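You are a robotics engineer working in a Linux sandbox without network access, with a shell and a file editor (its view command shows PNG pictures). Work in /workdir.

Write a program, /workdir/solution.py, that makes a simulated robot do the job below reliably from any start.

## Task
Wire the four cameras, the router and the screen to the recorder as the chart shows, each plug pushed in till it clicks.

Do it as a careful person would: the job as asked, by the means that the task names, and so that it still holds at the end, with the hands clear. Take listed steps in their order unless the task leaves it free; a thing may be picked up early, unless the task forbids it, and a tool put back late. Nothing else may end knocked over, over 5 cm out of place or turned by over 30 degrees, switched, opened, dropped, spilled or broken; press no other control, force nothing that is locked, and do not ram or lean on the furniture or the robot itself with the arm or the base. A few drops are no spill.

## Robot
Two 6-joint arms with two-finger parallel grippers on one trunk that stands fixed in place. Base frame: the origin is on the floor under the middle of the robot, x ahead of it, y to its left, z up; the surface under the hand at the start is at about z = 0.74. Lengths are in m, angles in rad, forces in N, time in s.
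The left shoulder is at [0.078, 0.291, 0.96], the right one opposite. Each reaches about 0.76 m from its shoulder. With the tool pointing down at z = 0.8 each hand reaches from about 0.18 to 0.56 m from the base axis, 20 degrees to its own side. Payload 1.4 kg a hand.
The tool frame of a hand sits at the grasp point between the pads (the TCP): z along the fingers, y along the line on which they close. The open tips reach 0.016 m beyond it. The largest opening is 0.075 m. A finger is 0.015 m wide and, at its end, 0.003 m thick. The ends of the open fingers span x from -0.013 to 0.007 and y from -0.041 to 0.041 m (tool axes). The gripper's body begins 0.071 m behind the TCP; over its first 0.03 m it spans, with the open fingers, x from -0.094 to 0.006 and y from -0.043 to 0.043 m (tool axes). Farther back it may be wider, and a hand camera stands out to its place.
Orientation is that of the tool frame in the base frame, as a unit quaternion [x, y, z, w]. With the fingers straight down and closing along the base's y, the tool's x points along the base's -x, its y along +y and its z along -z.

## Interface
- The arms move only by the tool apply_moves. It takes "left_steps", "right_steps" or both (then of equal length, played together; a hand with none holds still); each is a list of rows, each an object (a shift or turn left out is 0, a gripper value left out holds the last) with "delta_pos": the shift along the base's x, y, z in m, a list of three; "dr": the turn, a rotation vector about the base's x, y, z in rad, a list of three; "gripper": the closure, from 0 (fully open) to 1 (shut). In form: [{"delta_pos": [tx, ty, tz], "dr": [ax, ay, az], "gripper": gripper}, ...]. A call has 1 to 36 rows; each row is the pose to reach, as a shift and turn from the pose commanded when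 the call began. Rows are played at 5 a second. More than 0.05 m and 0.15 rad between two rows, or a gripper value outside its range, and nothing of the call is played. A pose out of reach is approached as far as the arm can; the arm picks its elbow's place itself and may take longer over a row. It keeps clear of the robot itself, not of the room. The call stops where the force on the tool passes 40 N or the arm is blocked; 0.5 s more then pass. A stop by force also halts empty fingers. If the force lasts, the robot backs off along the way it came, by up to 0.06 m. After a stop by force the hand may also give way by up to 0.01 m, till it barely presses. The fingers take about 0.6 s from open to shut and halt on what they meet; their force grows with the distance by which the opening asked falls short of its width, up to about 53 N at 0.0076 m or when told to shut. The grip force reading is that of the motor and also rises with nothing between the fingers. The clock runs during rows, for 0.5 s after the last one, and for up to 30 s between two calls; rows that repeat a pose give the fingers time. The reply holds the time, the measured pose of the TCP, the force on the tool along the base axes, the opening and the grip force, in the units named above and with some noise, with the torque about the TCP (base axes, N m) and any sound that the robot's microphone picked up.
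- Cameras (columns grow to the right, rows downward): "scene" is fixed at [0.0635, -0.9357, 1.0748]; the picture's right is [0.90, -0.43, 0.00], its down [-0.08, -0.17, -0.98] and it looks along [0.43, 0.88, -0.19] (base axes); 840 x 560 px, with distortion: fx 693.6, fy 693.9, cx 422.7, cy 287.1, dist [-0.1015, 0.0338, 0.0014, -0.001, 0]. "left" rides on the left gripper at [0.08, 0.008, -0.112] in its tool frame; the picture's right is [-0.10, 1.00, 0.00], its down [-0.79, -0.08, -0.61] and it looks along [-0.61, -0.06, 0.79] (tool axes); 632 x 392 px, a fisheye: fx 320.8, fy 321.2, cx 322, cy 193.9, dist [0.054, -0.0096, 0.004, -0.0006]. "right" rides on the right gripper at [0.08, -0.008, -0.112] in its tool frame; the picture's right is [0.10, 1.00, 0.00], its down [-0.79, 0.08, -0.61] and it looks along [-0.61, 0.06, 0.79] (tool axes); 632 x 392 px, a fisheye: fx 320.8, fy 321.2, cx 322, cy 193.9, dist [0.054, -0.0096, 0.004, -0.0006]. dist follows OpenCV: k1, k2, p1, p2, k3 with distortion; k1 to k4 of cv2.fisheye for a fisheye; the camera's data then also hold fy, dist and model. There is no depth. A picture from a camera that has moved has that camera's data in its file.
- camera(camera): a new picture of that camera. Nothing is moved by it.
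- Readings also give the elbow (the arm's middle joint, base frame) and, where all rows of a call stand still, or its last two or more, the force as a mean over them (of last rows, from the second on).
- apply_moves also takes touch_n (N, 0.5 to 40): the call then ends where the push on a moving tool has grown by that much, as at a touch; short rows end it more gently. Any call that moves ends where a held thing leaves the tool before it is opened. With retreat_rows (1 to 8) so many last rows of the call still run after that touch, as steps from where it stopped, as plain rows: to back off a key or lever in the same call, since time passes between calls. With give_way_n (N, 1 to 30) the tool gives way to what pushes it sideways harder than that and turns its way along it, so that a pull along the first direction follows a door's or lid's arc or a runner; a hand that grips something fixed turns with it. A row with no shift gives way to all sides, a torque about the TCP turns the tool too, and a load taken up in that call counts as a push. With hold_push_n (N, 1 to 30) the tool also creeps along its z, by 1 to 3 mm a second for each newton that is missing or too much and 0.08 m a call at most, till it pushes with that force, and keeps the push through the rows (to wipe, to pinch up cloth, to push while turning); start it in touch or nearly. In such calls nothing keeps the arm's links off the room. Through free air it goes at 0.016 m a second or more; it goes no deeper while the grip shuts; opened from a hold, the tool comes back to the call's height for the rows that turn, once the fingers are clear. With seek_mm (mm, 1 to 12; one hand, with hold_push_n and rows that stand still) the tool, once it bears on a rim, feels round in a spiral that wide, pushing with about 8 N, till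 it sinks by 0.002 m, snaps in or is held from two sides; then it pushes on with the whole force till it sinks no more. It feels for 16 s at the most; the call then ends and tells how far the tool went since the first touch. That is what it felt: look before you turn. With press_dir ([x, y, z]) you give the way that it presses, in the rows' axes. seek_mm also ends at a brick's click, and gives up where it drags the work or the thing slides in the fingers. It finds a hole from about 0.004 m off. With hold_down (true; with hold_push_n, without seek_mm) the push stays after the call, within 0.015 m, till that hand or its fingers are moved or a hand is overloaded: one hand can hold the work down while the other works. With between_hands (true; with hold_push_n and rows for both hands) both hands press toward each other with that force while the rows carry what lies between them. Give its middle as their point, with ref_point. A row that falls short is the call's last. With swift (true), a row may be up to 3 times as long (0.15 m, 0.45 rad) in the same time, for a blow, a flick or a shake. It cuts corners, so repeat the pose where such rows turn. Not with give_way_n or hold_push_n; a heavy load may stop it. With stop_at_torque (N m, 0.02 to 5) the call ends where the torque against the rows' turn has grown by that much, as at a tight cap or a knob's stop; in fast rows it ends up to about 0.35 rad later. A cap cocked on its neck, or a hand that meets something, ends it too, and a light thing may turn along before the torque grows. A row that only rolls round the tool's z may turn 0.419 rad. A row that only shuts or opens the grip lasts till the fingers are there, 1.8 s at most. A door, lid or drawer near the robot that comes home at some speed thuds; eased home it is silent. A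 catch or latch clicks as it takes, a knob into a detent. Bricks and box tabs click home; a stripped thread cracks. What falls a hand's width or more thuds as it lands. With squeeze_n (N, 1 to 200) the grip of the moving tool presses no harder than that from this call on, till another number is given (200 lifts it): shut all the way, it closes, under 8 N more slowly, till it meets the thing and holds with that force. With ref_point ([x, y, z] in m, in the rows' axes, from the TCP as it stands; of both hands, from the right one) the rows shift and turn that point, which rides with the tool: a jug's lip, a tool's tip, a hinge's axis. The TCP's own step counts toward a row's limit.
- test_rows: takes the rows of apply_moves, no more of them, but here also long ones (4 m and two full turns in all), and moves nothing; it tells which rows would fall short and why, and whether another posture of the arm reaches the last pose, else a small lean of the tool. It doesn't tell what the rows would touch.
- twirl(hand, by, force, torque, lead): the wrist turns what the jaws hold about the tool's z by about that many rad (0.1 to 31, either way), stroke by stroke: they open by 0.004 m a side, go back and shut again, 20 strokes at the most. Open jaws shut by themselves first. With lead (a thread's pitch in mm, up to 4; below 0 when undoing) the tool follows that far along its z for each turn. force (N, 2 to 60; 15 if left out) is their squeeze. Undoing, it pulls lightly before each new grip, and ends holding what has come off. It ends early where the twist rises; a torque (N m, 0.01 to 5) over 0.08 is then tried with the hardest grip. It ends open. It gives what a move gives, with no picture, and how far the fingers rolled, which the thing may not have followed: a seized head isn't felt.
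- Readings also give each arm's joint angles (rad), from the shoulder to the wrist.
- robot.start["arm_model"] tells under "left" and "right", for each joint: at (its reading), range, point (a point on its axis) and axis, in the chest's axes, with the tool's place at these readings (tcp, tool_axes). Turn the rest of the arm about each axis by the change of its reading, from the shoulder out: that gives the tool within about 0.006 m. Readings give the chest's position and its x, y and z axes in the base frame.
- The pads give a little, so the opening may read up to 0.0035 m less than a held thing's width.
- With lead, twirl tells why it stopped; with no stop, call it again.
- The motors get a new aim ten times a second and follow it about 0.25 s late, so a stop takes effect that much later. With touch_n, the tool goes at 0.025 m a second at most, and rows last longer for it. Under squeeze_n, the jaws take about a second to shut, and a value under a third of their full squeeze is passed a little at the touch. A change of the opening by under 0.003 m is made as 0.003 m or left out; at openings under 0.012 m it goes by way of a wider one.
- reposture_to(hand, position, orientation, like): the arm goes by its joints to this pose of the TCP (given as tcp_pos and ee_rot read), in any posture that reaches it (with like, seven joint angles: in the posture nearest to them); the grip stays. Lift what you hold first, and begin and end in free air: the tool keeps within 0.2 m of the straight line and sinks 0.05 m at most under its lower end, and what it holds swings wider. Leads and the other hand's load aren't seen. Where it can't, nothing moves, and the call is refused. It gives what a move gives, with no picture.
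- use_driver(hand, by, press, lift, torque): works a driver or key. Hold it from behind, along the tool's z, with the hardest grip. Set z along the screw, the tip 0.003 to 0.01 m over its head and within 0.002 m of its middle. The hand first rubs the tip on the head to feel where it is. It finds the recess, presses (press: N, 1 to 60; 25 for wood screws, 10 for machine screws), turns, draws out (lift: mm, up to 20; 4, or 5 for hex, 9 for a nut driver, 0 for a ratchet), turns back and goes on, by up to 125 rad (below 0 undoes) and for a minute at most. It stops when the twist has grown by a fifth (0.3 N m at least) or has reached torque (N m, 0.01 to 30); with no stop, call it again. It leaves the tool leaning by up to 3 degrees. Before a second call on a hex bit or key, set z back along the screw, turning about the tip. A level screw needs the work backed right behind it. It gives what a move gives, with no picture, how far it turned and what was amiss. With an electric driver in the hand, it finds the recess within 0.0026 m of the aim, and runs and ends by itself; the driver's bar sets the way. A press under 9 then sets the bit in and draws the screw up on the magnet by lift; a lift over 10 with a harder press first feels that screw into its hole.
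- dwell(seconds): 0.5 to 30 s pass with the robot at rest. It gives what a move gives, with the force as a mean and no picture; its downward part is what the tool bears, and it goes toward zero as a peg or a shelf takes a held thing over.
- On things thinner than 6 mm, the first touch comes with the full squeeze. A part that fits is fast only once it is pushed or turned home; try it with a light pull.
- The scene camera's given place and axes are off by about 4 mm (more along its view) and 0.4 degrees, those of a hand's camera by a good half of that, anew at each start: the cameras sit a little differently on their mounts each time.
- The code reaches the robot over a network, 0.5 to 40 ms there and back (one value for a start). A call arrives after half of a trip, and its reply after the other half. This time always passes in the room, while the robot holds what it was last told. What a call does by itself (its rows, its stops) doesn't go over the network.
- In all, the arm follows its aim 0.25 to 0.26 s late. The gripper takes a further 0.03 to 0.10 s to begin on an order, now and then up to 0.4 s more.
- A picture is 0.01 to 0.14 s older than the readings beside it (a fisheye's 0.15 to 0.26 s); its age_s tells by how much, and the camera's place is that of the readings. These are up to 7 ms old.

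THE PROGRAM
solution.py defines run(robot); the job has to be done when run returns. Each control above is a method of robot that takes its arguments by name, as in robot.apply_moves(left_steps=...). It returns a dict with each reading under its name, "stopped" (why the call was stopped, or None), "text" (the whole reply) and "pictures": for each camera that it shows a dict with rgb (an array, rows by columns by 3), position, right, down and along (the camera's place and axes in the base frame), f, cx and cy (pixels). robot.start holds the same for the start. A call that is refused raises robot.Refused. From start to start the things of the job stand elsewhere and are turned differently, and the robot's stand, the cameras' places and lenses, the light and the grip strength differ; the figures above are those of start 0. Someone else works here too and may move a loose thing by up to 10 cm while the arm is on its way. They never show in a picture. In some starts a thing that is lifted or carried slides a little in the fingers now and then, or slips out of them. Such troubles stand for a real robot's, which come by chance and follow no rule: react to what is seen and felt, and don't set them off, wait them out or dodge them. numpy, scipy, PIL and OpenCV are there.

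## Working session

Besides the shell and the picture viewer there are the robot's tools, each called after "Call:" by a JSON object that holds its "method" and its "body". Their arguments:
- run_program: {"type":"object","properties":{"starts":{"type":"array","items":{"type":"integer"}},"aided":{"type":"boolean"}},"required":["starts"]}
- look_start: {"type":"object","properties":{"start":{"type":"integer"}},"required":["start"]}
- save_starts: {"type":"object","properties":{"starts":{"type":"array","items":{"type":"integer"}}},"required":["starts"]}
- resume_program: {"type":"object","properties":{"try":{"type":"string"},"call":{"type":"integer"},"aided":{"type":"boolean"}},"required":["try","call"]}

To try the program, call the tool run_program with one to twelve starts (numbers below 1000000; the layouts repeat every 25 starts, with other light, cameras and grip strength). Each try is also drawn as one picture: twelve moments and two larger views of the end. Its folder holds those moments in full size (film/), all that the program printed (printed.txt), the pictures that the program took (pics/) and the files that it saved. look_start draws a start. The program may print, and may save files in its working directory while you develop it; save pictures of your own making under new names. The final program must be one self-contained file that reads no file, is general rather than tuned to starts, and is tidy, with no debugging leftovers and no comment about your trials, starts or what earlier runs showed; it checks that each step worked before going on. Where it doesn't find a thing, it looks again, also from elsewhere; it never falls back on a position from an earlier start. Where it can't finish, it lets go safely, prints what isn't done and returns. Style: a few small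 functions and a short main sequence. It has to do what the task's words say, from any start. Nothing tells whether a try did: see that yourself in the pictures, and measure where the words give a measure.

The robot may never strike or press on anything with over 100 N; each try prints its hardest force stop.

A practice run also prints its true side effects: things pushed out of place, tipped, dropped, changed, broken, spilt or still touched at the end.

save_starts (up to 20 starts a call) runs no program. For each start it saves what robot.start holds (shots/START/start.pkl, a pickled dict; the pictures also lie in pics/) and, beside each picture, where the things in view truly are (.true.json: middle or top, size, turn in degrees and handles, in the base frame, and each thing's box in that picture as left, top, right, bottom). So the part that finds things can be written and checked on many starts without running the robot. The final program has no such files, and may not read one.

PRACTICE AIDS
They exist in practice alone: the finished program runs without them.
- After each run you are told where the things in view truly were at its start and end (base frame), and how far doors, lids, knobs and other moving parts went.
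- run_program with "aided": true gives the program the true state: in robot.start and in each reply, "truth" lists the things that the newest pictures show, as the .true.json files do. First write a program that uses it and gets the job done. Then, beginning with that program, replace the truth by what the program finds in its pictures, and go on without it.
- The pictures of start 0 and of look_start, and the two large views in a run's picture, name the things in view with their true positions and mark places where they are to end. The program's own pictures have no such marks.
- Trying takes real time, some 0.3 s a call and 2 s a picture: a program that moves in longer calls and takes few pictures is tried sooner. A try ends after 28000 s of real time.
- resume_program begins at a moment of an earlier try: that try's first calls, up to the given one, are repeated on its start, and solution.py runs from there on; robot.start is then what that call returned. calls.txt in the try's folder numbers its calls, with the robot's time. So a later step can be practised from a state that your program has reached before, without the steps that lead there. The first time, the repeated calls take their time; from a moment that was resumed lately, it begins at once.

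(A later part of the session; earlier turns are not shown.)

```bash
cd /workdir && cat src/50_arm.py src/60_pick.py
```

```text
# ---------------------------------------------------------------- moving an arm

class Setback(Exception):
    """A step did not work; the plug has to be looked for anew."""


def fell_short(reply):
    return bool(reply.get("stopped")) or "out of reach" in reply.get("text", "")


class Arm:
    """One arm, moved by true poses in the bench frame."""

    STIFFNESS = np.array([80, 80, 80, 10, 10, 10])         # N m for each rad that a motor lags its aim
    GIVE = np.array([.11, .11, .11, .022, .04, .02])       # how far a link yields for each rad of that lag
    SWAY = .021                                            # the same of the stand, for the wrist's lag
    BACKLASH = np.array([.002, 0, 0, 0, .001, .001])
    LAG = np.array([.0065, .017, .009, .002, .008, .008])  # how far friction holds a moving link back
    TRIM = np.array([.012, .015, .015, .03, .03, .03])     # the most that one move corrects the aim by
    MOST_LAG = .47                                         # beyond this the arm counts as blocked

    def __init__(self, robot, side):
        self.robot, self.side = robot, side
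        self.sign = 1 if side == "left" else -1
        self.model = ArmModel(robot.start, side)
        self.aim = self.motors = self.model.q
        self.slack = np.zeros(6)
        self.clicks = self.pops = 0
        self.read(robot.start)

    def read(self, reply):
        motors = np.array(reply[self.side + "_joint angles"])[JOINTS]
        position, J = slopes(lambda angles: self.model.read_tool(angles).p, motors)
        motors += J.T @ np.linalg.solve(J @ J.T + .02 * np.eye(3), reply[self.side + "_tcp_pos"] - position)
        if fell_short(reply):
            self.aim = motors
        self.slack = np.clip(self.slack + motors - self.motors, -self.BACKLASH, self.BACKLASH)
        self.motors, self.lag, self.clock = motors, self.aim - motors, reply["t"]
        self.model.moved_to(motors - self.slack - self.GIVE * self.lag, -self.SWAY * self.lag[3])
        self.opening, self.squeeze = reply[self.side + "_width"], reply[self.side + "_grasp_force"]
        self.clicks += any(sound in str(reply.get("heard")) for sound in ("snap", "click"))
        self.pops += "pop" in str(reply.get("heard"))

    @property
    def tool(self):
        return self.model.tool(self.model.q)

    @property
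    def shoulder(self):
        return (self.model.bench().inverse() * Pose(self.model.points[0])).spot

    def leeway(self, tool):
        return self.model.leeway(self.model.solve(tool))

    def leeway_above(self, tool):
        """The lesser leeway of this pose and of the one aloft over it."""
        leeway = self.leeway(tool)
        return min(leeway, self.leeway(self.aloft(tool))) if leeway > 0 else leeway

    def angles(self, tool):
        """The joint angles for a pose near the present one."""
        q = self.model.solve(tool, self.model.q)
        if q is None:
            raise Setback("the arm does not reach")
        return q

    def aloft(self, tool):
        """The nearest pose above and before this one from which the hand can travel freely."""
        tool = Pose((min(tool.p[0], -.08), tool.p[1], max(tool.p[2], .085)), tool.R)
        tool = tool.shifted(x=-max(0, tool(hand_points(WIDE_OPEN))[:, 0].max() + .005))
        balls = self.model.BALLS
        before, above = ((self.model.bench() * tool)(balls[:, :3])[:, ::2] - self.model.STAND_EDGE).T
        reach = (balls[:, 3] + .015) ** 2 - np.maximum(before, 0) ** 2
        return tool.shifted(z=np.max(np.sqrt(abs(reach)) - above, where=reach > 0, initial=0))

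    def picture(self):
        picture = self.robot.camera(camera=self.side)["pictures"][self.side]
        return View(picture, self.model.camera(), self.model.mount(), self.opening)

    def look(self):
        view = self.picture()
        self.model.learn(view)
        return view

    def rows(self, a, b):
        """Poses from one set of joint angles to another, each no farther from the last than a row may be."""
        end = self.model.read_tool(b)
        step = self.model.read_tool(a).step_to(end)
        if np.linalg.norm(step[:3]) < .049 and np.linalg.norm(step[3:]) < .145:
            return [end]
        return self.rows(a, (a + b) / 2) + self.rows((a + b) / 2, b)

    def play(self, aims, opening=None):
        """Send the motors through these joint angles; tell whether nothing stopped them."""
        poses = [self.model.read_tool(self.aim)]
        for a, b in zip([self.aim] + aims, aims):
            poses += self.rows(a, b)
        grip = {} if opening is None else {"gripper": float(np.clip(1 - opening / WIDE_OPEN, 0, 1))}
        for first in range(0, len(poses) - 1, 36):
            start, *later = poses[first:first + 37]
            rows = [{"delta_pos": (pose.p - start.p).tolist(), "dr": turn_vector(pose.R @ start.R.T).tolist(), **grip}
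                    for pose in later]
            reply = self.robot.apply_moves(**{self.side + "_steps": rows})
            if fell_short(reply):
                break
        self.aim = aims[-1]
        self.read(reply)
        return not fell_short(reply)

    def set_fingers(self, opening):
        self.play([self.aim] * 3, opening)

    def aims_for(self, angles):
        """Aims that lead the joints through these angles by as much as friction holds them back."""
        side, aims = np.clip((self.aim - self.model.q) / self.LAG, -1, 1), []
        for a, b in zip([self.model.q] + angles, angles):
            side = np.clip(side + (b - a) / .0015, -1, 1)
            aims.append(b + side * self.LAG)
        return aims

    def follow(self, angles, opening=None, free=True):
        """Go through these joint angles; what is left over after a move in free air corrects the next."""
        arrived = self.play(self.aims_for(angles + angles[-1:]), opening)
        if arrived and free:
            self.aim = self.aim + .8 * np.clip(self.model.q - angles[-1], -self.TRIM, self.TRIM)
        return arrived

    def glide(self, angles, opening=None, free=True):
        """Go from the first of these joint angles through the others, easing into the last."""
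        end, before = angles[-1], angles[-2:][0]
        return self.follow(angles[1:-1] + [end + share * (before - end) for share in (.4, .1, 0)], opening, free)

    def trace(self, q, path, stride=.035):
        """Joint angles from q along straight lines through these poses, and whether they get to the last."""
        angles, last = [q], self.model.tool(q)
        for goal in path:
            step = last.step_to(goal)
            count = int(max(np.linalg.norm(step[:3]) / stride, np.linalg.norm(step[3:]) / .11) + .95)
            for share in np.linspace(0, 1, max(count, goal is path[-1]) + 1)[1:]:
                q = self.model.solve(last.nudged(step * share), angles[-1])
                if self.model.leeway(q) > .02:
                    angles.append(q)
                elif q is not None and self.model.body_gap(q) < min(0, self.model.body_gap(angles[0])) - .002:
                    return angles, False
            last = goal
        return angles, q is angles[-1]

    def move(self, *path, stride=.035, free=True):
        """Go through these poses in straight lines, as far as the arm can; tell whether it got there."""
        angles, reached = self.trace(self.model.q, path, stride)
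        return self.glide(angles, free=free) and reached

    def route(self, path):
        """Joint angles that lead over everything on the table to the path's first pose and along it, or None."""
        model, start, end = self.model, self.aloft(self.tool), self.aloft(path[0])
        up, over = (Pose((*low.p[:2], high.p[2]), low.R) for low, high in ((self.tool, start), (path[0], end)))
        there = model.solve(end)
        if model.leeway(there) < .03:
            return None
        (leaving, _), (arriving, reached) = self.trace(model.q, (up, start)), self.trace(there, (over, *path))
        count = int(max(abs(there - leaving[-1]).max() / .12, np.linalg.norm(end.p - start.p) / .035))
        crossing = [model.solve(self.aloft(model.tool(q)), q) for q in np.linspace(leaving[-1], there, count + 2)[1:-1]]
        angles = leaving + [q for q in crossing if model.leeway(q) > .02] + arriving
        return [a for a, b in zip(angles, angles[1:]) if abs(a - b).max() > .001] + angles[-1:] if reached else None

    def travel(self, *path, opening=None):
        """Go over everything to the path's first pose and along it; tell whether the hand got there."""
        angles = self.route(path)
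        return bool(angles) and self.glide(angles, opening)

    def park(self):
        any(self.travel(parked(self)) for _ in range(3))

    def creep(self, goal, run_up):
        """Come to a pose finely: every joint ends on a slow, steady turn."""
        q = self.angles(goal)
        run = q - self.angles(goal.shifted(*run_up))
        run = np.copysign(np.maximum(abs(run), .016), run)
        self.follow([q - share * run for share in np.r_[1, np.linspace(1, 0, 8)]])

    def strain(self, point):
        """How far the aims have to lead for this point of the tool to push along x with one newton."""
        lag = slopes(lambda q: self.model.tool(q)(point), self.model.q)[1][0] / self.STIFFNESS
        return lag * (1 + self.GIVE) - self.SWAY * lag[3] * np.eye(6)[1]

    def push(self, poses, point, first, last):
        """Go through these poses, pushing along x at this point with a force that runs from first to last."""
        strain = self.strain(point)
        forces = np.minimum(np.linspace(first, last, len(poses) + 1)[1:], self.MOST_LAG / abs(strain).max())
        aims = self.aims_for([self.angles(pose) for pose in poses])
        return self.play([aim + force * strain for aim, force in zip(aims, forces)])


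# ---------------------------------------------------------------- keeping clear

# Boxes (lowest and highest corner) round the devices, the cameras' heads, the screen, the aerials and the chart.
FIXTURES = [((0, -.43, 0), (.3, .41, .075)), ((.013, .26, 0), (.3, .395, .165)), ((.013, -.415, 0), (.3, -.28, .165)),
            ((.043, -.275, 0), (.3, -.14, .182)), ((.057, .165, 0), (.3, .24, .133)), ((.128, -.43, 0), (.3, .41, .45))]


def finger_front(z):
    """The x of a finger's sloping front edge, in the tool frame."""
    return np.interp(-z, (-.016, 0, .035, .057), (-.004, -.013, -.048, -.094))


@lru_cache(None)
def hand_points(opening):
    """Points all over the fingers, the gripper's body and its camera, in the tool frame."""
    points = list(product(np.linspace(-.094, .006, 7), np.linspace(-.043, .043, 7), (-.071, -.101)))
    points += product((-.075, -.045, -.015), (-.03, 0, .03), (-.13, -.16, -.2))
    points += product((.068, .085, .1), (-.022, 0, .022), (-.102, -.118, -.134))
    for z in np.linspace(.016, -.064, 11):
        thickness = np.interp(-z, (-.016, .056), (.003, .026))
        for share, side, outer in product(np.linspace(0, 1, 6), (-1, 1), (0, 1)):
            y = side * (opening / 2 + outer * thickness * (1 - .6 * share))
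            points.append((.006 + share * (finger_front(z) - .006), y, z))
    return np.array(points)


class Cell:
    """Both arms, the sockets that they have filled or begun to fill, and where the loose plugs were last seen."""

    def __init__(self, robot):
        self.arms = [Arm(robot, side) for side in ("left", "right")]
        self.busy = None
        self.filled, self.begun = set(), set()
        self.pops_at_click = {}
        self.last_seen = {}
        self.views = []

    @property
    def pops(self):
        """How often a plug was heard to come out."""
        return sum(arm.pops for arm in self.arms)

    def from_base(self, x):
        """The x in the bench frame of what is this far ahead of the robot's middle."""
        return x - self.arms[0].model.bench().p[0]

    def clearance(self, tool, opening):
        """The least distance from the hand to the devices and to the plugs in them."""
        plugs = [((-.042, SOCKET_Y[name] - .01, .038), (0, SOCKET_Y[name] + .01, .052)) for name in self.filled]
        boxes = np.array(FIXTURES + plugs)
        points = tool(hand_points(round(opening, 3)))[:, None]
        return np.maximum(boxes[:, 0] - points, points - boxes[:, 1]).max(axis=2).min()

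    def travel(self, arm, *path, opening=None):
        """Let an arm travel, with the other out of its way."""
        if self.busy is not arm and arm.route(path):
            self.park()
            self.busy = arm
        return self.busy is arm and arm.travel(*path, opening=opening)

    def look_from(self, arm, pose, opening=WIDE_OPEN):
        """Add the view from this pose to the present views; tell whether the hand got there."""
        arrived = self.travel(arm, arm.aloft(pose), opening=opening)
        if arrived:
            self.views.append(arm.look())
        return arrived

    def park(self):
        """Take the arm that has been working out of the other's way."""
        if self.busy:
            self.busy.park()
        self.busy = None


def parked(arm):
    """A pose where a hand is clear of everything."""
    return arm.model.bench().inverse() * tool_pose((.3, arm.sign * .42, .97), arm.sign * .3, .2)


def find_devices(cell, arm):
    """Let an arm find the row of devices and learn its own errors; tell whether it did."""
    for x, y, tilt in ((.31, .16, .7), (.28, .1, .8), (.33, .22, .6), (.26, .2, .9)):
        arm.move(arm.model.bench().inverse() * tool_pose((x, arm.sign * y - .05, .93), 0, tilt))
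        if arm.model.find_bench(arm.picture()):
            cell.busy = arm
            for x, y, yaw, tilt in ((-.14, .1, -.8, .6), (-.2, .05, 0, .3), (-.14, .22, .5, .6)):
                cell.look_from(arm, tool_pose((x, arm.sign * y, .13), arm.sign * yaw, tilt))
            cell.park()
            return True
    return False


# ---------------------------------------------------------------- finding a plug

@dataclass
class Job:
    """A socket, the colour of the lead that belongs in it, and how the attempts at it have gone."""
    colour: str
    socket: str
    attempts: int = 0
    laid: bool = False     # whether its plug has been laid down to be taken anew
    failed_part: str = ""  # the part, body or cord, that the last attempt gripped in vain

    @property
    def shape(self):
        return shape_of(self.colour)

    @property
    def other_colours(self):
        return set(CHART) - {self.colour}

    def plug_at(self, depth):
        """The pose of a plug whose nose is this deep in the socket."""
        return Pose((depth - self.shape.nose - self.shape.half[0], SOCKET_Y[self.socket], SOCKET_Z))

    def whims(self):
        """Numbers that spread more widely with each attempt, to -1 and 1, so that other ways get their turn."""
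        chance, spread = np.random.default_rng(self.attempts), np.clip(.25 * (self.attempts - 1), 0, 1)
        while True:
            yield chance.uniform(-spread, spread)


def table_spots(cell):
    return (np.arange(cell.from_base(.19), -.02, .003) + 1j * np.arange(-.48, .48, .003)[:, None])
< truncated lines 318-385 >
...her this grip leaves room for the other hand to take the plug's nose."""
    x, _, z = grip.inverse()((.021, 0, .021))  # where the other hand's open fingertip comes
    on_body = np.linalg.norm(grip(PAD)) < .018
    return on_body and x < finger_front(z) - .003 and grip.R[0, 2] > -.12 and grip.R[1, 1] > 0


def reaches_socket(cell, arm, job):
    return can_plug_in(cell, arm, grip_on(), job, 0)


def arm_for(cell, job):
    """The arm that reaches the socket; of two, the one that is at work."""
    return max(cell.arms, key=lambda arm: (reaches_socket(cell, arm, job), arm is cell.busy))


@dataclass
class Grasp:
    arm: Arm
    opening: float
    yaw: float = 0.
    tilt: float = TILTS[0]
    place: Pose = Pose()  # where the fingers shut, in the plug's frame
    behind: float = 0.    # how far along the cord that is; zero on the plug's body
    direct: bool = False  # whether the plug can go on to its socket without being laid down
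    lean: float = 0.      # roll and yaw of the hand against the lying plug, to keep off the devices;
    twist: float = 0.     # the plug comes round to the fingers as they shut

    @property
    def grip(self):
        return grip_on(self.yaw, self.tilt)

    @property
    def part(self):
        return "cord" if self.behind else "body"

    def tool(self, plug, above=0., ahead=0.):
        """The tool at the lying plug, or this far back along its way in and forward along the lead."""
        leaning = plug * self.place * level((ahead, 0, 0), self.twist) * Pose(R=turn([self.lean, 0, 0]))
        tool, up = leaning * self.grip, leaning.R[:, 2]
        sunk = max(0, -tool(hand_points(round(self.opening, 3)))[:, 2].min())
        return tool.shifted(*(above + sunk / up[2]) * up)


def hazard(cell, job, place, width, opening):
    """How much lies where the fingertips would come down, and of other leads that they would catch between them."""
    along, across = np.linspace(-.008, .008, 9), np.arange(width / 2 + .004, opening / 2 + .006, .0015)
    beside = place([(x, side * y, .0035 - place.p[2]) for x in along for y in across for side in (-1, 1)])
    hanging = np.linspace(0, np.interp(place.p[0], (-.14, -.05), (.003, .03)) * bool(cell.filled), 3)
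    between = place(list(product(1.4 * along, (-width / 3, 0, width / 3), .4 * width + hanging)))
    return .08 * covered(cell.views, CHART, beside).sum() \
        + min(9, 50 * covered(cell.views, job.other_colours, between).mean())


def places_to_grip(cell, job, sighting):
    """Cost, opening, place and distance behind the plug for grips on its body, and on its cord to pull it clear."""
    body = 2 * job.shape.half[1]
    places = [(2 + 15 * length, place, length, .007, .022)
              for place, length in cord_places(cell.views, job.colour, sighting.lying)]
    if sighting.quality:
        places += [((along / .008) ** 2 + 40 * (.018 - gap), Pose((along, 0, 0)), 0, body, body + gap)
                   for along in (0, -.004, .004, -.009, .009) for gap in (.018, .012, .008)]
    return [(cost + hazard(cell, job, sighting.lying * place, width, opening), opening, place, length)
            for cost, place, length, width, opening in places]


def grasps(cell, job, sighting):
    """Ways to take the plug, with their costs."""
    whims = job.whims()
    twists = dict(body=(0, -.15, .15, -.3, .3), cord=(0, -.5, .5))
    stances = {part: [(4 * abs(lean) + 2 * abs(twist) + .5 * next(whims), lean, twist)
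                      for lean, twist in product((0, -.15, .15, -.35, .35), twists[part])] for part in twists}
    able = [arm for arm in cell.arms if reaches_socket(cell, arm, job)]
    for cost, opening, place, length in places_to_grip(cell, job, sighting):
        cost += next(whims)
        for arm, yaw, tilt in product(cell.arms, (0, np.pi), TILTS):
            plain = Grasp(arm, opening, yaw, tilt, place, length)
            ready = can_plug_in(cell, arm, place * plain.grip, job, .004)
            plain.direct = ready or (arm in able and nose_is_free(place.shifted(.002, 0, -.003) * plain.grip))
            effort = 2 * abs(tilt - .7) if ready else (3 if plain.direct else 5) + 2 * abs(tilt - .25) + yaw / 4
            effort += 10 * (plain.part == job.failed_part) + .3 * (arm is not cell.busy)
            for awkward, lean, twist in stances[plain.part]:
                yield cost + effort + awkward, replace(plain, opening=opening + .01 * abs(twist), lean=lean, twist=twist)


def best_grasp(cell, job, sighting):
    """The plainest way to take the plug for which there is room and reach."""
    plug, best, least, hopeless = sighting.lying, None, np.inf, set()
    for cost, grasp in sorted(grasps(cell, job, sighting), key=lambda pair: pair[0]):
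        arm = grasp.arm
        kind = arm, grasp.yaw, grasp.tilt, grasp.lean, grasp.twist, round(grasp.behind / .03)
        if cost > least or kind in hopeless:
            continue
        room = min(cell.clearance(grasp.tool(plug, above), grasp.opening) for above in (0, .03, .06))
        leeway = arm.leeway_above(grasp.tool(plug)) if room > .003 else 1
        cost += 8 * excess(.2, leeway) + 100 * excess(.007, room)
        if room < -.008 or leeway < .06:
            hopeless.add(kind)
        elif room > .003 and cost < least:
            best, least = grasp, cost
    if best is None:
        raise Setback("no hand can get at the plug")
    return best


def look_closely(cell, job, sighting):
    """See the plug again from right above it."""
    grasp, plug = best_grasp(cell, job, sighting), sighting.lying
    above = tool_pose((*(plug * grasp.place).p[:2], .09), tool_yaw(grasp.tool(plug)), .25)
    if not any(cell.look_from(grasp.arm, pose, .06) for pose in (above, grasp.tool(plug))):
        raise Setback("the way to the plug is barred")
    again = [s for s in spot_plugs(cell.views[-1], job.colour, plug.p) if abs(s.pose.spot - plug.spot) < .018]
    return (again + [sighting])[0]


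def look_last(arm, job, sighting):
    """From just above the plug, see that it is still there; returns its pose, tipped if its cord lifts its rear."""
    view, plug = arm.look(), sighting.lying
    spine = view.pixels(plug([(x, 0, 0) for x in np.linspace(-.012, .012, 9)]))
    if sample(likeness(view, job.colour), spine).mean() < .2:
        raise Setback("the plug is not where it was seen")
    fit, found = fit_plug([sighting.view, view], job.colour, plug, (.004, .004, .002, .04, .1, .1), (5, 3, 2))
    pitch = np.clip(-fit.R[2, 0] - .05, 0, .12)
    return level(fit.p, fit.heading) * Pose(R=turn([0, pitch, 0])) if found > .45 else plug


def set_down(grasp, plug):
    """Lower the hand round the plug till the fingertips just touch the table."""
    arm, plug = grasp.arm, plug.shifted(z=-.003)
    goal = grasp.tool(plug, -.001)
    arm.move(grasp.tool(plug, .012), goal, stride=.005, free=False)
    miss = goal.p - arm.tool.p
    if np.linalg.norm(miss) > .002:
        arm.move(goal.shifted(*np.clip(miss, -.003, .003)), free=False)


def take(cell, job, sighting):
    """Grip the plug and lift it; by its cord, it is first drawn back from under what lies on it."""
    sighting = look_closely(cell, job, sighting)
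    grasp, plug = best_grasp(cell, job, sighting), sighting.lying
    arm, job.failed_part, cell.last_seen[job.colour] = grasp.arm, grasp.part, plug.spot
    if not cell.travel(arm, grasp.tool(plug, .06), grasp.tool(plug, .025), opening=grasp.opening):
        raise Setback("the way to the plug is barred")
    if grasp.part == "body":
        plug = look_last(arm, job, sighting)
    set_down(grasp, plug)
    between = Pose(arm.tool.inverse()(plug(grasp.place.p)) * (1, 0, 1), grasp.grip.R.T)
    arm.set_fingers(0)
    if not .001 < arm.opening < (2 * job.shape.half[1] + .004 if grasp.part == "body" else .009):
        raise Setback("the fingers did not close on the lead alone")
    drawn = [grasp.tool(plug, above, -.05) for above in (.012, .04)]
    if grasp.part == "body" or min(cell.clearance(tool, .01) for tool in drawn) < .005:
        drawn = [grasp.tool(plug, .04)]
    arm.move(*drawn, stride=.015)
    return Held(job, grasp, plug, between * grasp.place.inverse())


class Held:
    """A plug between the fingers, and where it sits there."""

    def __init__(self, job, grasp, taken_from, in_tool):
        self.job, self.grasp, self.taken_from = job, grasp, taken_from
        self.arm, self.shape, self.views = grasp.arm, job.shape, []
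        self.retreat = grasp.tool(taken_from, .01)
        self.sits_at(in_tool)

    def sits_at(self, in_tool):
        self.in_camera = self.as_gripped = self.arm.model.mount().inverse() * in_tool

    @property
    def grip(self):
        return (self.arm.model.mount() * self.in_camera).inverse()

    @property
    def nose(self):
        """The tip of the nose in the tool frame."""
        return self.grip.inverse()((self.shape.half[0] + self.shape.nose, 0, 0))

    @property
    def nose_error(self):
        """Where the tip of the nose is, from the middle of the socket's mouth."""
        return self.arm.tool(self.nose) - (0, SOCKET_Y[self.job.socket], SOCKET_Z)

    @property
    def depth(self):
        return self.nose_error[0]

    def tool_at(self, depth, aside=0., up=0.):
        """The tool's pose that puts the nose so before or into the socket."""
        return self.job.plug_at(depth).shifted(0, aside, up) * self.grip

    def gripped(self):
        return self.arm.squeeze > 15 and .0095 < self.arm.opening < 2 * self.shape.half[1] + .004

    def check(self):
        if not self.gripped():
            raise Setback("the plug slipped out of the fingers")

    def lies_flat(self):
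        return abs(self.arm.opening + .001 - 2 * self.shape.half[1]) < .0014

    def on_edge(self):
        return self.gripped() and self.arm.opening < 2 * self.shape.half[2] + .0005

    def measure(self):
        """See where the plug sits in the fingers; tell whether it was seen well."""
        plug, plainness = see_held(self.views, self.job.colour, self.as_gripped)
        seen = plainness > .35 and self.as_gripped.step_to(plug)[4] > -.25
        self.in_camera = plug if seen else self.as_gripped
        return seen

    def move_on(self, length):
        """Take the plug to sit this much farther forward, on the same line of sight."""
        sight_line = unit(self.in_camera.p)
        shift = sight_line * length / (sight_line @ self.in_camera.R[:, 0])
        self.as_gripped = self.as_gripped.shifted(*shift)
        self.in_camera = refine_held(self.views, self.job.colour, self.in_camera.shifted(*shift))

    def slip(self, view):
        """How far the plug's rear has moved in the fingers since it was measured."""
        moves, _, scores = rear_fits([view], self.job.colour, self.in_camera, .009, [0])
        return moves[(scores - .06 * (np.linalg.norm(moves, axis=1) > .002)).argmax()]


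# ---------------------------------------------------------------- carrying a plug and laying it down

def carry(cell, held, *path):
    """Travel with a plug in short legs, and back again if a cord draws taut; tell whether it got there."""
    arm = held.arm
    angles = arm.route(path) or []
    for first in range(0, len(angles) - 1, 3):
        if not arm.glide(angles[first:first + 4], free=first + 4 >= len(angles)):
            return False
        if abs(arm.lag).max() > min(.13 + .02 * held.job.attempts, .3):
            cell.travel(arm, held.retreat)
            raise Setback("a cord holds the plug back")
    return bool(angles)


def elbow_room(cell, job, spots):
    """How far these spots are from other leads, from the cords that hang out of sockets and from the unseen."""
    table = table_spots(cell)
    taken = table[covered(cell.views, job.other_colours, flat(table, .003)) > .4]
    hanging = [complex(x, SOCKET_Y[name]) for name in cell.filled for x in np.arange(-.11, 0, .005)]
    return cKDTree(flat(np.r_[taken, hanging, 0j], 0)).query(flat(spots, 0))[0]


def places_to_lay(cell, held):
    """Poses for a plug, best first: in the open, toward its socket, and handy for the arm that takes it next."""
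    job, was, taker = held.job, held.taken_from, arm_for(cell, held.job)
    grid = np.meshgrid(np.arange(-.25, -.075, .012), np.arange(-.35, .351, .0125), np.arange(-3, 3.1, .3))
    x, y, yaw = (values.ravel() for values in grid)
    spot = x + 1j * y
    room = elbow_room(cell, job, spot[:, None] + np.outer(np.exp(1j * yaw), (-.03, -.015, 0, .015))).min(axis=1)
    cost = 150 * excess(.04, room) + 25 * excess(.05, abs(spot - was.spot)) + 4 * abs(spot - was.spot)
    cost += 3 * abs(spot - complex(-.14, SOCKET_Y[job.socket] + .1 * next(job.whims())))
    cost += .6 * abs(wrap(yaw - was.heading)) + 3 * excess(abs(wrap(yaw - np.angle(spot - taker.shoulder))), .5)
    cost += 40 * excess(cell.from_base(.35), x)
    if job.colour in NEAR_LEADS:
        cost += 80 * excess(SHELTER + .03, y * np.sign(SOCKET_Y[job.socket]))
    for arm in {taker, held.arm}:
        cost += 60 * excess(abs(spot - arm.shoulder), .44)
    for socket in cell.filled & set(CHART[job.colour]):
        anchor = complex(-.04, SOCKET_Y[socket])
        cost += 80 * excess(abs(spot - anchor), max(abs(was.spot - anchor), .25 if held.grasp.behind else .36))
    return (level((x[k], y[k], LYING_Z + .002), yaw[k]) for k in np.argsort(cost))


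def way_down(cell, held):
    """Poses of the tool that lay the plug in a good place; one that was gripped on edge is rolled flat."""
    arm, grasp, barred = held.arm, held.grasp, Counter()
    roll = held.on_edge() * (-1.) ** held.job.attempts
    for plug, lean in product(places_to_lay(cell, held), (roll, -roll) if roll else (0,)):
        barred[plug.heading, lean] += 1
        if barred[plug.heading, lean] > 20 and barred[plug.heading, lean] % 15:
            continue
        laying = Grasp(arm, .03, grasp.yaw, min(grasp.tilt, .58), Pose((-grasp.behind, 0, 0)), lean=lean)
        way = [laying.tool(plug, 0, ahead).shifted(z=z)
               for ahead, z in ((.04 if grasp.behind else -.03, .025), (0, .015), (0, 0))]
        if all(cell.clearance(tool, .03) > .01 and arm.leeway_above(tool) > .1 for tool in way[::2]) and arm.route(way):
            return way
    raise Setback("there is no place to lay the plug")


def let_go(arm):
    arm.set_fingers(arm.opening + .012)
    arm.move(arm.tool.shifted(z=.035), stride=.012)


def lay_down(cell, held):
    """Lay the plug down where it can be taken better, after a look at that place."""
    arm = held.arm
    carry(cell, held, arm.aloft(way_down(cell, held)[0]))
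    cell.views.append(arm.look())
    *way, end = way_down(cell, held)
    if not (carry(cell, held, *way) and arm.move(end, stride=.006, free=False)):
        raise Setback("the plug could not be laid where it should")
    let_go(arm)
    cell.last_seen[held.job.colour] = end.spot + held.grasp.behind * np.exp(1j * (tool_yaw(end) - held.grasp.yaw))
    held.job.laid = True
```

```bash
cd /workdir && cat src/65_regrip.py src/70_insert.py
```

```text
# ---------------------------------------------------------------- taking a plug anew, with the other hand's help

LOOSE = .036  # an opening in which a plug can be turned


def end_on(helper, roll, back=0.):
    """The helper's tool in the frame of a plug whose nose it holds; without roll it holds the narrow sides."""
    return Pose(R=turn([roll * helper.sign, 0, 0])) * tool_pose((.032 + back, 0, 0), np.pi, np.pi / 2)


def meeting_place(cell, held, helper):
    """A pose for the plug, near where it lay, in which both hands reach it with room to spare; or None."""
    arm = held.arm
    across = turn([0, 0, helper.sign * np.pi / 2]) @ turn([0, -.4, 0])
    plugs = [arm.model.bench().inverse() * Pose((x, arm.sign * y, .87), across)
             for x in (.31, .35, .39) for y in (-.1, -.05, 0, .05, .1, .15)]
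    grips = [(arm, held.grip), (arm, grip_on())]
    grips += [(helper, end_on(helper, roll, back)) for roll in (0, np.pi / 2) for back in (0, .06)]
    for plug in sorted(plugs, key=lambda plug: abs(plug.spot - held.taken_from.spot)):
        if all(cell.clearance(plug * grip, LOOSE) > .02 and hand.leeway(plug * grip) > .2 for hand, grip in grips):
            return plug
    return None


def hold_nose(helper, plug, roll):
    """Let the helper take the nose of a plug in this pose; tell whether it has it."""
    far, near, round_tip, goal = (plug * end_on(helper, roll, back) for back in (.06, .03, .005, 0))
    if not helper.travel(far, near, opening=LOOSE):
        return False
    helper.look()
    helper.creep(round_tip, near.p - round_tip.p)
    helper.set_fingers(.02)
    helper.move(goal, free=False)
    helper.set_fingers(0)
    return helper.opening > .002


def grip_anew(held, plug):
    """Shut the fingers on a plug that the helper holds in about this pose."""
    arm = held.arm
    view = arm.look()
    camera = arm.model.camera()
    seen, plainness = see_held([view], held.job.colour, camera.inverse() * plug, .008)
    goal = Pose(camera(seen.p) if plainness > .3 else plug.p, plug.R) * grip_on()
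    arm.creep(goal, -.008 * goal.R[:, 2])
    arm.set_fingers(0)
    held.grasp = Grasp(arm, LOOSE)
    held.sits_at(grip_on().inverse())


def regrip(cell, held):
    """Have the other hand hold the plug and roll it flat, to take it better; tell whether that was done."""
    arm, helper = held.arm, cell.arms[held.arm.sign > 0]
    place = nose_is_free(held.grip) and meeting_place(cell, held, helper)
    if not (place and carry(cell, held, place * held.grip)):
        return False
    held.check()
    arm.look()
    plug = arm.tool * held.grip.inverse()
    try:
        if not hold_nose(helper, plug, np.pi / 2 if held.lies_flat() or held.on_edge() else np.pi / 4):
            return False
        arm.set_fingers(LOOSE)
        arm.move(plug * grip_on())
        by_narrow_sides = helper.opening > 2 * held.shape.nose_top + .001
        for roll in (0, np.pi / 2, np.pi / 4) if by_narrow_sides else (np.pi / 2, 0, np.pi / 4):
            arm.set_fingers(LOOSE)
            helper.move(plug * end_on(helper, roll))
            grip_anew(held, plug)
            if held.lies_flat():
                return True
        held.check()
        return False
    finally:
        helper.set_fingers(.026)
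        helper.move(helper.tool * Pose((0, 0, -.06)))
        helper.park()


# ---------------------------------------------------------------- plugging in

def inspect(cell, held):
    """See the plug against two patches of the table; tell whether it sits well in the fingers."""
    if not held.lies_flat():
        return False
    arm, held.views = held.arm, []
    (x, y, _), yaw = arm.tool.p, tool_yaw(arm.tool)
    for z, tilt, swing in ((.085, .3, 0), (.1, .4, .25)):
        heading = yaw - np.copysign(swing, yaw)
        pose = tool_pose((min(x, -.05 - .12 * np.cos(heading)), y, z), heading, tilt)
        if not carry(cell, held, arm.aloft(pose)):
            carry(cell, held, arm.aloft(Pose(pose.p, arm.tool.R)))
        held.check()
        held.views.append(arm.look())
    return held.measure() and can_plug_in(cell, arm, held.grip, held.job, -.001)


def feed(held, offset, depth, force):
    """Bring the nose straight forward to this depth, or lightly against what it meets on the way."""
    arm, error = held.arm, held.nose_error
    goals = [arm.tool.shifted(*(x, *offset) - error) for x in np.linspace(error[0], depth, 10)[1:]]
    aims = [arm.aim + arm.angles(goal) - arm.model.q for goal in goals]
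    arm.play(aims + [aims[-1] + share * force * arm.strain(held.nose) for share in (.5, 1, 1)])
    held.check()


def feel_front(held, aside):
    """Touch the device beside the socket, to learn how far the nose stands out; tell whether it was felt."""
    feed(held, (aside, 0), .008, 2)
    held.arm.look()
    depth = held.depth
    held.move_on(-depth)
    return abs(depth) < .01


def line_up(held, offset):
    """Bring the nose to just before the socket's mouth; tell whether the plug still sits as it did."""
    for _ in range(4):
        held.arm.creep(held.tool_at(-.004, *offset), (-.016, 0, 0))
        held.check()
        if np.linalg.norm(held.slip(held.arm.look())) > .0013:
            return False
        if all(abs(held.nose_error[1:] - offset) < (.0006, .001)):
            break
    return True


def enter(held, offset):
    """Feed the nose in; if too high, it slides down the front into the socket.  Tell whether it may be in."""
    feed(held, offset, .01, 2)
    depth, _, height = held.nose_error
    return depth > .001 and -.004 < height < .006


def square_up(held):
    """With the nose in the socket, take the plug to lie on the line from its rear face to the socket's middle."""
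    held.check()
    held.in_camera = held.in_camera.shifted(*held.slip(held.arm.look()))
    pitch = held.nose_error[2] / (2 * held.shape.half[0] + held.shape.nose)
    held.in_camera = tipped(held.in_camera, held.shape, .7 * pitch)
    return abs(pitch) < .15


def rocked(held, plug, angle):
    """Poses of the tool that rock the plug once about its nose, up and down and a little from side to side."""
    nose = Pose((held.shape.half[0] + held.shape.nose, 0, 0))
    phases = np.linspace(0, 2 * np.pi, 11 if angle else 5)[1:]
    turns = [Pose(R=turn([0, angle * np.sin(phase), angle / 2 * np.sin(2 * phase)])) for phase in phases]
    return [plug * nose * rock * nose.inverse() * held.grip for rock in turns]


def press_home(cell, held):
    """Push ever harder till the plug clicks or goes no deeper; tell whether it is home."""
    arm, clicks, force = held.arm, held.arm.clicks, 2
    pushes = (6, 0), (10, 0), (13, 0), (16, 0), (16, .03), (19, .03), (22, .04), (24, .02)
    for harder, rock in pushes:
        if arm.clicks > clicks or not square_up(held):
            break
        force = harder * arm.push(rocked(held, held.job.plug_at(held.depth + .002), rock), held.nose, force, harder)
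        if not force or (force >= 10 and held.depth < .001):
            break
    arm.push([arm.tool] * 5, held.nose, force, 0)
    if arm.clicks > clicks and held.depth > .005:
        cell.pops_at_click[held.job.socket] = cell.pops
        return True
    return force == pushes[-1][0] and held.depth > held.shape.nose - .003


def draw_out(held):
    """Draw the nose straight back from the socket."""
    for force in (0, -4):
        depths = np.linspace(max(held.depth, -.014), -.014, 6)
        held.arm.push([held.tool_at(depth) for depth in depths], held.nose, 0, force)
        if held.depth < -.003:
            break
    held.arm.push([held.arm.tool] * 3, held.nose, 0, 0)
    held.check()
    if held.depth > -.003:
        raise Setback("the plug sticks in the socket")


def leave_home(cell, held):
    """Let go of a plug that is home, and see that it stays."""
    let_go(held.arm)
    cell.begun.discard(held.job.socket)
    if held.arm.look().shows_empty(held.job.socket):
        raise Setback("the plug came out again")
    cell.filled.add(held.job.socket)


def plug_in(cell, held):
    """Carry the plug to its socket, push it home and let go; tell whether that was done."""
    socket = held.job.socket
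    aside = -np.copysign(.009, SOCKET_Y[socket])
    for offset in ((0, .001), (0, .0025), (0, -.0005)):
        if not (inspect(cell, held) or (regrip(cell, held) and inspect(cell, held))):
            return False
        if not carry(cell, held, held.tool_at(-.028, aside), held.tool_at(-.012, aside)):
            continue
        held.arm.look()
        if feel_front(held, aside) and line_up(held, offset):
            cell.begun.add(socket)
            if enter(held, offset) and press_home(cell, held):
                leave_home(cell, held)
                return True
        draw_out(held)
        cell.begun.discard(socket)
    return False


def press_again(cell, job):
    """Grip a plug that stands in its socket and push it straight home."""
    grasp = Grasp(arm_for(cell, job), .034)
    arm, plug = grasp.arm, job.plug_at(job.shape.nose - .002)
    if not cell.travel(arm, grasp.tool(plug, .025), opening=grasp.opening):
        raise Setback("the way to the socket is barred")
    arm.look()
    arm.creep(grasp.tool(plug, -.001), (0, 0, .01))
    arm.set_fingers(0)
    held = Held(job, grasp, plug, grasp.grip.inverse())
    if not held.gripped():
        cell.begun.discard(job.socket)
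        raise Setback("no plug stands in the socket")
    for first, last in pairwise((0, 8, 14, 18, 21, 0)):
        arm.push([arm.tool] * 5, held.nose, first, last)
    leave_home(cell, held)
```

```bash
cd /workdir && cat src/80_main.py; cat build.sh stub.py; cat hooks.py
```

```text
# ---------------------------------------------------------------- the job

PATIENCE = 5000  # seconds after which no more attempts are begun


def release(cell):
    """After a setback, lower and let go whatever is between the fingers."""
    arm = cell.busy
    if arm and arm.squeeze > 15:
        low = Pose((*arm.tool.p[:2], .04), arm.tool.R)
        if arm.opening > .001 and arm.tool.p[2] > .07 and cell.clearance(low, .03) > .005:
            arm.move(low, stride=.015)
        let_go(arm)


def attempt(cell, job):
    """Plug a loose end of the lead in, or at least lay it where it can be taken better."""
    held = take(cell, job, find_plug(cell, job))
    if not (held.grasp.direct and held.gripped() and plug_in(cell, held)):
        lay_down(cell, held)
    job.failed_part = ""


def connect(cell, job):
    """Work at a socket for a few attempts; tell whether its plug is home without a lead having been moved."""
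    undisturbed = True
    for _ in range(7):
        if job.socket in cell.filled or max(arm.clock for arm in cell.arms) > PATIENCE:
            break
        try:
            if job.socket in cell.begun:
                press_again(cell, job)
            else:
                undisturbed = False
                attempt(cell, job)
        except Setback as setback:
            print(f"{job.colour} lead to {job.socket}: {setback}")
            release(cell)
        job.attempts += 1
    return undisturbed and job.socket in cell.filled


def shelter(cell, job):
    """Move a plug that has to wait from where other leads will come to hang over it."""
    try:
        sighting = find_plug(cell, job)
        if sighting.pose.p[1] * np.sign(SOCKET_Y[job.socket]) < SHELTER:
            lay_down(cell, take(cell, job, sighting))
    except Setback:
        release(cell)
    job.failed_part = ""


def jobs_in_order(cell):
    """One end of the two leads under the sockets comes first; then the leads from the farthest on.

    A plugged lead loops back over the table, and would bury the plugs behind it.
    """
    for colour in CHART:
        places = [s.pose.p[:2] for view in cell.views for s in spot_plugs(view, colour) if s.quality > .62]
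        cell.last_seen[colour] = complex(*np.median(places or [(-.25, 0)], axis=0))
    leads = sorted(CHART, key=lambda colour: (colour in NEAR_LEADS, cell.last_seen[colour].real))
    jobs = [Job(colour, socket) for colour in leads for socket in CHART[colour]]
    return jobs[-4::2] + jobs[:-4] + jobs[-3::2]


def surely_home(cell, job):
    """Whether the plug was heard to click and is not seen to stand out, or else is plainly seen fully in."""
    home, clicked = job.plug_at(job.shape.nose), cell.pops_at_click.get(job.socket) == cell.pops
    near = [view for view in cell.views if len(view.marks) > 3 and abs(view.pose.p[1] - home.p[1]) < .2]
    if not near or any(view.shows_empty(job.socket) for view in near):
        return False
    plug, found = fit_plug(near, job.colour, home, (.003, .0005, .0005, .02, .02, .02), (3, 2, 2))
    return home.p[0] - plug.p[0] < (.0025 if clicked else .001) if found > .4 else clicked


def check_seats(cell, jobs):
    """Look along the row of devices; a plug that is not seen to be fully in has to be pressed again."""
    cell.views = []
    for y in (.39, .28, .17, .06, -.06, -.17, -.28, -.39):
        cell.look_from(cell.arms[y < 0], tool_pose((-.13, y, .13), 0, .5))
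    doubtful = {job.socket for job in jobs if job.socket in cell.filled and not surely_home(cell, job)}
    cell.filled -= doubtful
    cell.begun |= doubtful


def run(robot):
    cell = Cell(robot)
    for arm in cell.arms:
        arm.move(parked(arm))
    if all(find_devices(cell, arm) for arm in cell.arms):
        jobs = jobs_in_order(cell)
        for first_end, second_end in zip(jobs[:2], jobs[-2:]):
            connect(cell, first_end)
            shelter(cell, second_end)
        for rounds_left in reversed(range(8)):
            if all([connect(cell, job) for job in jobs]) or not rounds_left:
                break
            check_seats(cell, jobs)
        cell.park()
    for socket in sorted(set(SOCKET_Y) - cell.filled):
        print(f"not done: no plug is home in {socket}")
cat /workdir/src/*.py > /workdir/core.py
import sys; sys.path.insert(0,'/workdir')
import tracer
def run(robot): tracer.main(robot)
@after(core.Arm,'look')
def _(v,arm):
    LAST[0]=v; os.makedirs('views',exist_ok=True)
    pickle.dump(dict(side=arm.side,pose=(v.pose.p,v.pose.R),mount=(v.mount.p,v.mount.R),opening=v.opening,marks=v.marks,focal=v.focal,centre=v.centre,lens=v.lens,png=cv2.imencode('.png',v.rgb)[1]),open(f'views/{R[0].n+R[0].n0:04d}.pkl','wb'))
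@after(core,'find_devices')
def _(r,cell,arm): log('devices',arm.side,r,arm.model.state[:9]*1000)
@after(core,'spot_plugs')
def _(r,v,col,near=None):
    log('spot',col,'marks',len(v.marks),[f'{s.pose.p*1000} {np.degrees(s.pose.heading):.0f} q{s.quality:.2f}' for s in r]); snap('spot_'+col,v,[(col,s.pose,'%.2f'%s.quality) for s in r])
@after(core,'best_grasp')
def _(g,cell,job,s): log('grasp',g.arm.side[0],f'at {(s.pose.p[:2]*1000).round()} {np.degrees(s.pose.heading):.0f} q{s.quality:.2f}','D' if g.direct else 'IND','%.0f'%(g.place.p[0]*1000),'t%.2f'%np.arcsin(g.grip.R[0,2]),'rev'*int(g.grip.R[1,1]<0),f'l{g.lean} w{g.twist} o{g.opening*1000:.0f}','leeway %.2f room %.3f hazard %.1f'%(g.arm.leeway(g.tool(s.lying)),cell.clearance(g.tool(s.lying),g.opening),hazard(cell,job,s.lying,2*job.shape.half[1],2*job.shape.half[1]+.012)))
FIT=[None]
@after(core,'fit_plug')
def _(r,views,col,*a,**k):
    FIT[0]=r
    if r[0].p[2]>.03: log('seat',col,r[0].p*1000,'%.2f'%r[1],len(views))
    elif len(views)>1: log('refined',show(r[0]),'%.2f'%r[1],'marks',len(views[-1].marks)); snap('hover_'+col,views[-1],[(col,r[0],'%.2f'%r[1])],(r[0].p,(200,130)),2)
from t12 import heldim
def gs(g): return f"pad {g(PAD)*1000} tilt {np.arcsin(g.R[0,2]):.2f}"
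@after(core.Held,'__init__')
def _(r,h,*a): log('shut',h.arm.opening,h.arm.squeeze,gs(h.grip),'tipz %.1f'%(1000*h.arm.tool(hand_points(.016))[:,2].min()))
def hsnap(tag,v,col,P,t):
    cv2.imwrite(f'dbg/{R[0].n+R[0].n0:04d}_{tag}_{col}.jpg',heldim(v,col,P,[f'{R[0].n+R[0].n0} {tag}',t]),[1,92])
@after(core,'see_held')
def _(r,vs,col,E,*a):
    d=E.step_to(r[0]); log('measure %.2f'%r[1],d[:3]*1000,np.degrees(d[3:]),gs((vs[0].mount*r[0]).inverse())); hsnap('held',vs[-1],col,r[0],'%.2f'%r[1])
@after(core.Held,'slip')
def _(r,h,v):
    log('   slip',r@h.in_camera.R*1000,'marks',len(v.marks),'nose',h.arm.tool(h.nose)*1000); hsnap('slip',v,h.job.colour,h.in_camera.shifted(*r),'')
@after(core.Arm,'push')
def _(r,arm,poses,point,f0,f1): log('   push',f1,'nose',arm.tool(point)*1000,'ang',np.degrees(turn_vector(arm.tool.R@poses[-1].R.T)),arm.reply[arm.side+'_ft_force'])
@after(core.Arm,'read')
def _(r,arm,reply): arm.reply=reply
@after(core,'enter')
def _(r,h,o): log('enter',r,o,h.nose_error*1000,h.arm.reply[h.arm.side+'_ft_force'])
@after(core,'press_home')
def _(r,cell,h): log('press',r,h.nose_error*1000)
@after(core,'plug_in')
def _(r,cell,h): log('PLUGGED' if r else 'FAILED',h.job.socket)
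@after(core,'press_again')
def _(r,cell,job): log('REPRESSED',job.socket,job.socket in cell.filled)
@after(core,'lay_down')
def _(r,cell,h,*a): log('laid',show(h.arm.tool*h.grip.inverse()))
@after(core.Arm,'move')
def _(r,arm,*p,**k):
    if not r: log('move failed',arm.side,show(p[-1]))
@after(core.Arm,'follow')
def _(r,arm,angles,*p,**k):
    e=arm.model.q-angles[-1]
    if abs(e).max()>.045: log('   off',(e*1000).round(),arm.reply[arm.side+'_ft_force'],'tcp',arm.tool.p*1000)
@after(core.Held,'move_on')
def _(r,h,l): log('felt %.1f'%(l*1000))
@after(core,'draw_out')
def _(r,h): log('drawn',r,h.nose_error*1000)
@after(core,'jobs_in_order')
def _(r,cell): log('order',[j.socket for j in r]); cell.order=r
@after(core,'check_seats')
def _(r,cell,jobs): log('doubtful',cell.begun,'open',set(SOCKET_Y)-cell.filled-cell.begun)
@after(core,'carry')
def _(r,cell,h,*p):
    if not r: log('carry failed',h.arm.side,show(p[-1]))
@after(core,'way_down')
def _(r,cell,h): log('way down',r[-1].p*1000,'%.0f'%np.degrees(tool_yaw(r[-1])),'room %.0f'%(1000*elbow_room(cell,h.job,np.array(r[-1].spot))))
@after(core.Cell,'travel')
def _(r,cell,arm,*p,**k):
    if not r: log('travel failed',arm.side,show(p[-1]))

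@after(core,'meeting_place')
def _(r,cell,h,H): log('meet',r and show(r),'width %.1f'%(h.arm.opening*1000),gs(h.grip))
@after(core,'hold_nose')
def _(r,H,P,roll):
    log('nose',r,'%.1f'%(H.opening*1000),(P.inverse()*H.tool).p*1000)
    if os.path.exists('/workdir/tmp/more'): snap('xnose',H.picture(),[],(H.tool(PAD),(160,130)),2)
@after(core,'grip_anew')
def _(r,h,P): log('anew %.1f'%(h.arm.opening*1000),(P.inverse()*h.arm.tool)(PAD)*1000)
@after(core,'regrip')
def _(r,cell,h): log('REGRIP',r)
@after(core,'shelter')
def _(r,cell,j): log('SHELTERED',j.socket,j.laid)
```

```bash
cd /workdir && sed -n 25,105p src/60_pick.py; cat tracer.py; cat ed.py
```

```text
        """Numbers that spread more widely with each attempt, to -1 and 1, so that other ways get their turn."""
        chance, spread = np.random.default_rng(self.attempts), np.clip(.25 * (self.attempts - 1), 0, 1)
        while True:
            yield chance.uniform(-spread, spread)


def table_spots(cell):
    return (np.arange(cell.from_base(.19), -.02, .003) + 1j * np.arange(-.48, .48, .003)[:, None])


def cord_end(cell, job):
    """Where the lead's cord runs farthest back over the table, as the sighting of a plug that may hide beyond."""
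    spots = table_spots(cell)
    spots = spots[covered(cell.views, [job.colour], flat(spots, .003), 0.) > .5]
    if not len(spots):
        raise Setback("the lead is not in sight")
    end = spots[(spots * np.exp(1.5j * next(job.whims()))).real.argmin()]
    heading = np.angle(end - spots[abs(abs(spots - end) - .025).argmin()])
    return Sighting(level(flat(end + .026 * np.exp(1j * heading), LYING_Z), heading), 0., cell.views[-1])


def survey(cell, job):
    """Look over the table, from one place after another, till the loose plugs of the lead are seen."""
    wanted, goal = len(set(CHART[job.colour]) - cell.filled - cell.begun), SOCKET_Y[job.socket]
    likely = cell.last_seen[job.colour]
    spots = sorted(product((-.17, -.24, -.31), (-.32, -.19, -.06, .06, .19, .32)),
                   key=lambda spot: np.hypot(2 * (spot[0] + .06 - likely.real), spot[1] - likely.imag))
    sightings, cell.views = [], []
    for (x, y), whim in zip(spots, job.whims()):
        arm = cell.arms[bool(y + goal / 3 + .1 * (cell.busy.sign if cell.busy else 0) < 0)]
        farther = excess(cell.from_base(.3), x)
        if cell.look_from(arm, tool_pose((x + farther, y, .14), .4 * whim, max(.3 - 4 * farther, -.2))):
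            sightings = distinct(sightings + spot_plugs(cell.views[-1], job.colour))
        if sum(s.quality > .7 for s in sightings) >= wanted or (sightings and len(cell.views) > 3 + job.attempts):
            break
    return sightings[:wanted]


def find_plug(cell, job):
    """Of the lead's loose plugs, the one that was laid ready or else reaches the socket without looping the lead."""
    sightings = survey(cell, job)
    if not sightings and not any(view.shows_empty(job.socket) for view in cell.views) and job.attempts % 2:
        cell.begun.add(job.socket)
        raise Setback("the plug may be standing in its socket")
    if not sightings:
        return cord_end(cell, job)
    if job.laid:
        return min(sightings, key=lambda s: abs(s.pose.spot - cell.last_seen[job.colour]))
    forward = sum(s.pose.R[:, 0] for s in sightings)
    from_right = sorted(sightings, key=lambda s: np.cross(forward, s.pose.p)[2])
    return from_right[-1] if job.socket == max(CHART[job.colour], key=SOCKET_Y.get) else from_right[0]


# ---------------------------------------------------------------- taking a plug

PAD = np.array([0, 0, .012])  # the spot between the fingertips that holds a plug's middle
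TILTS = (.76, .68, .58, .45, .25, 0, -.3)


@lru_cache(None)
def grip_on(yaw=0., tilt=TILTS[0]):
    """The tool in the frame of the place that it grips."""
    return tool_pose((0, 0, 0), yaw, tilt) * Pose(-PAD)


def can_plug_in(cell, arm, grip, job, margin):
    """Whether this arm, with its tool placed so on the plug, can bring the plug home."""
    along, _, above = grip(PAD)
    if not (abs(along) < .0075 and -.0065 < above < .0045 and .3 < grip.R[0, 2] < .785 and grip.R[1, 1] > 0):
        return False
    home, before = (job.plug_at(depth) * grip for depth in (job.shape.nose, -.05))
    return cell.clearance(home, .026) > margin and min(arm.leeway(home), arm.leeway(arm.aloft(before))) > .1


def nose_is_free(grip):
    """Whether this grip leaves room for the other hand to take the plug's nose."""
    x, _, z = grip.inverse()((.021, 0, .021))  # where the other hand's open fingertip comes
    on_body = np.linalg.norm(grip(PAD)) < .018
    return on_body and x < finger_front(z) - .003 and grip.R[0, 2] > -.12 and grip.R[1, 1] > 0


"""Development tracing: wraps functions of core, logs, saves overlays and resume states."""
import sys,os,pickle,time,functools,json
from dev import *
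import core
LIMIT=float(open('/workdir/tmp/limit').read()); R=[None]; LAST=[None]; CELL=[None]
def log(*a): print(f'[{R[0].n+R[0].n0:4d} {R[0].t:6.1f}]',*a)
def snap(tag,view,items,box=None,scale=1):
    os.makedirs('dbg',exist_ok=True); im=overlay(view,items,scale,box); cv2.putText(im,f'{R[0].n+R[0].n0} {tag}',(3,14),0,.5,(0,255,0),1)
    cv2.imwrite(f'dbg/{R[0].n+R[0].n0:04d}_{tag}.jpg',im,[1,92])
def after(owner,name):
    def deco(g):
        f=getattr(owner,name,None)
        if f is None: return
        @functools.wraps(f)
        def w(*a,**k):
            r=f(*a,**k)
            try: g(r,*a,**k)
            except Exception as e: print('trace error',name,repr(e))
            return r
        setattr(owner,name,w)
    return deco
exec(open('/workdir/hooks.py').read())
def save(cell,i):
    cell.views=[]
    for a in cell.arms: a.robot=None; a.reply={k:v for k,v in a.reply.items() if k!='pictures'}
    pickle.dump((cell,i),open(f'state_{R[0].moved+R[0].n0}.pkl','wb'))
    for a in cell.arms: a.robot=R[0]
def main(robot,body=None):
    sys.stdout=open('out.txt','w',buffering=1); robot=R[0]=Logged(robot); robot.n0=0; t0=time.time()
    f=core.connect; count=[0]; depth=[0]
    core.PATIENCE=LIMIT
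    def connect(cell,job):
        if robot.t>LIMIT or job.socket in cell.filled: return True
        CELL[0]=cell; save(cell,cell.order.index(job)); log('=====',count[0],(job.colour,job.socket),{},'resume at',robot.moved+robot.n0); count[0]+=1; return f(cell,job)
    core.connect=connect
    if not {'left','right'}<=set(robot.start.get('pictures',{})):
        p=open('/workdir/tmp/resume').read().split(); cell,i=pickle.load(open(p[0],'rb')); robot.n0=int(p[0].split('_')[-1][:-4]); count[0]=i
        cell.__dict__.setdefault('pops_at_click',{})
        for a in cell.arms: a.robot=robot; a.__dict__.setdefault('pops',0); a.read(robot.start)
        if body: body(cell)
        else:
            for job in cell.order[i:i+int(p[1]) if len(p)>1 else None]: core.connect(cell,job)
    else: core.run(robot)
    log('END real %.0f cpu %.0f'%(time.time()-t0,time.process_time()),'missing',set(SOCKET_Y)-CELL[0].filled if CELL[0] else '?')
def edit(p,*pairs):
    s=open(p).read()
    for a,b in pairs:
        assert s.count(a)==1,(p,a,s.count(a)); s=s.replace(a,b)
    open(p,'w').write(s)
def between(p,a,b,new):
    s=open(p).read(); i=s.index(a); j=s.index(b,i) if b else len(s); open(p,'w').write(s[:i]+new+s[j:])
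```

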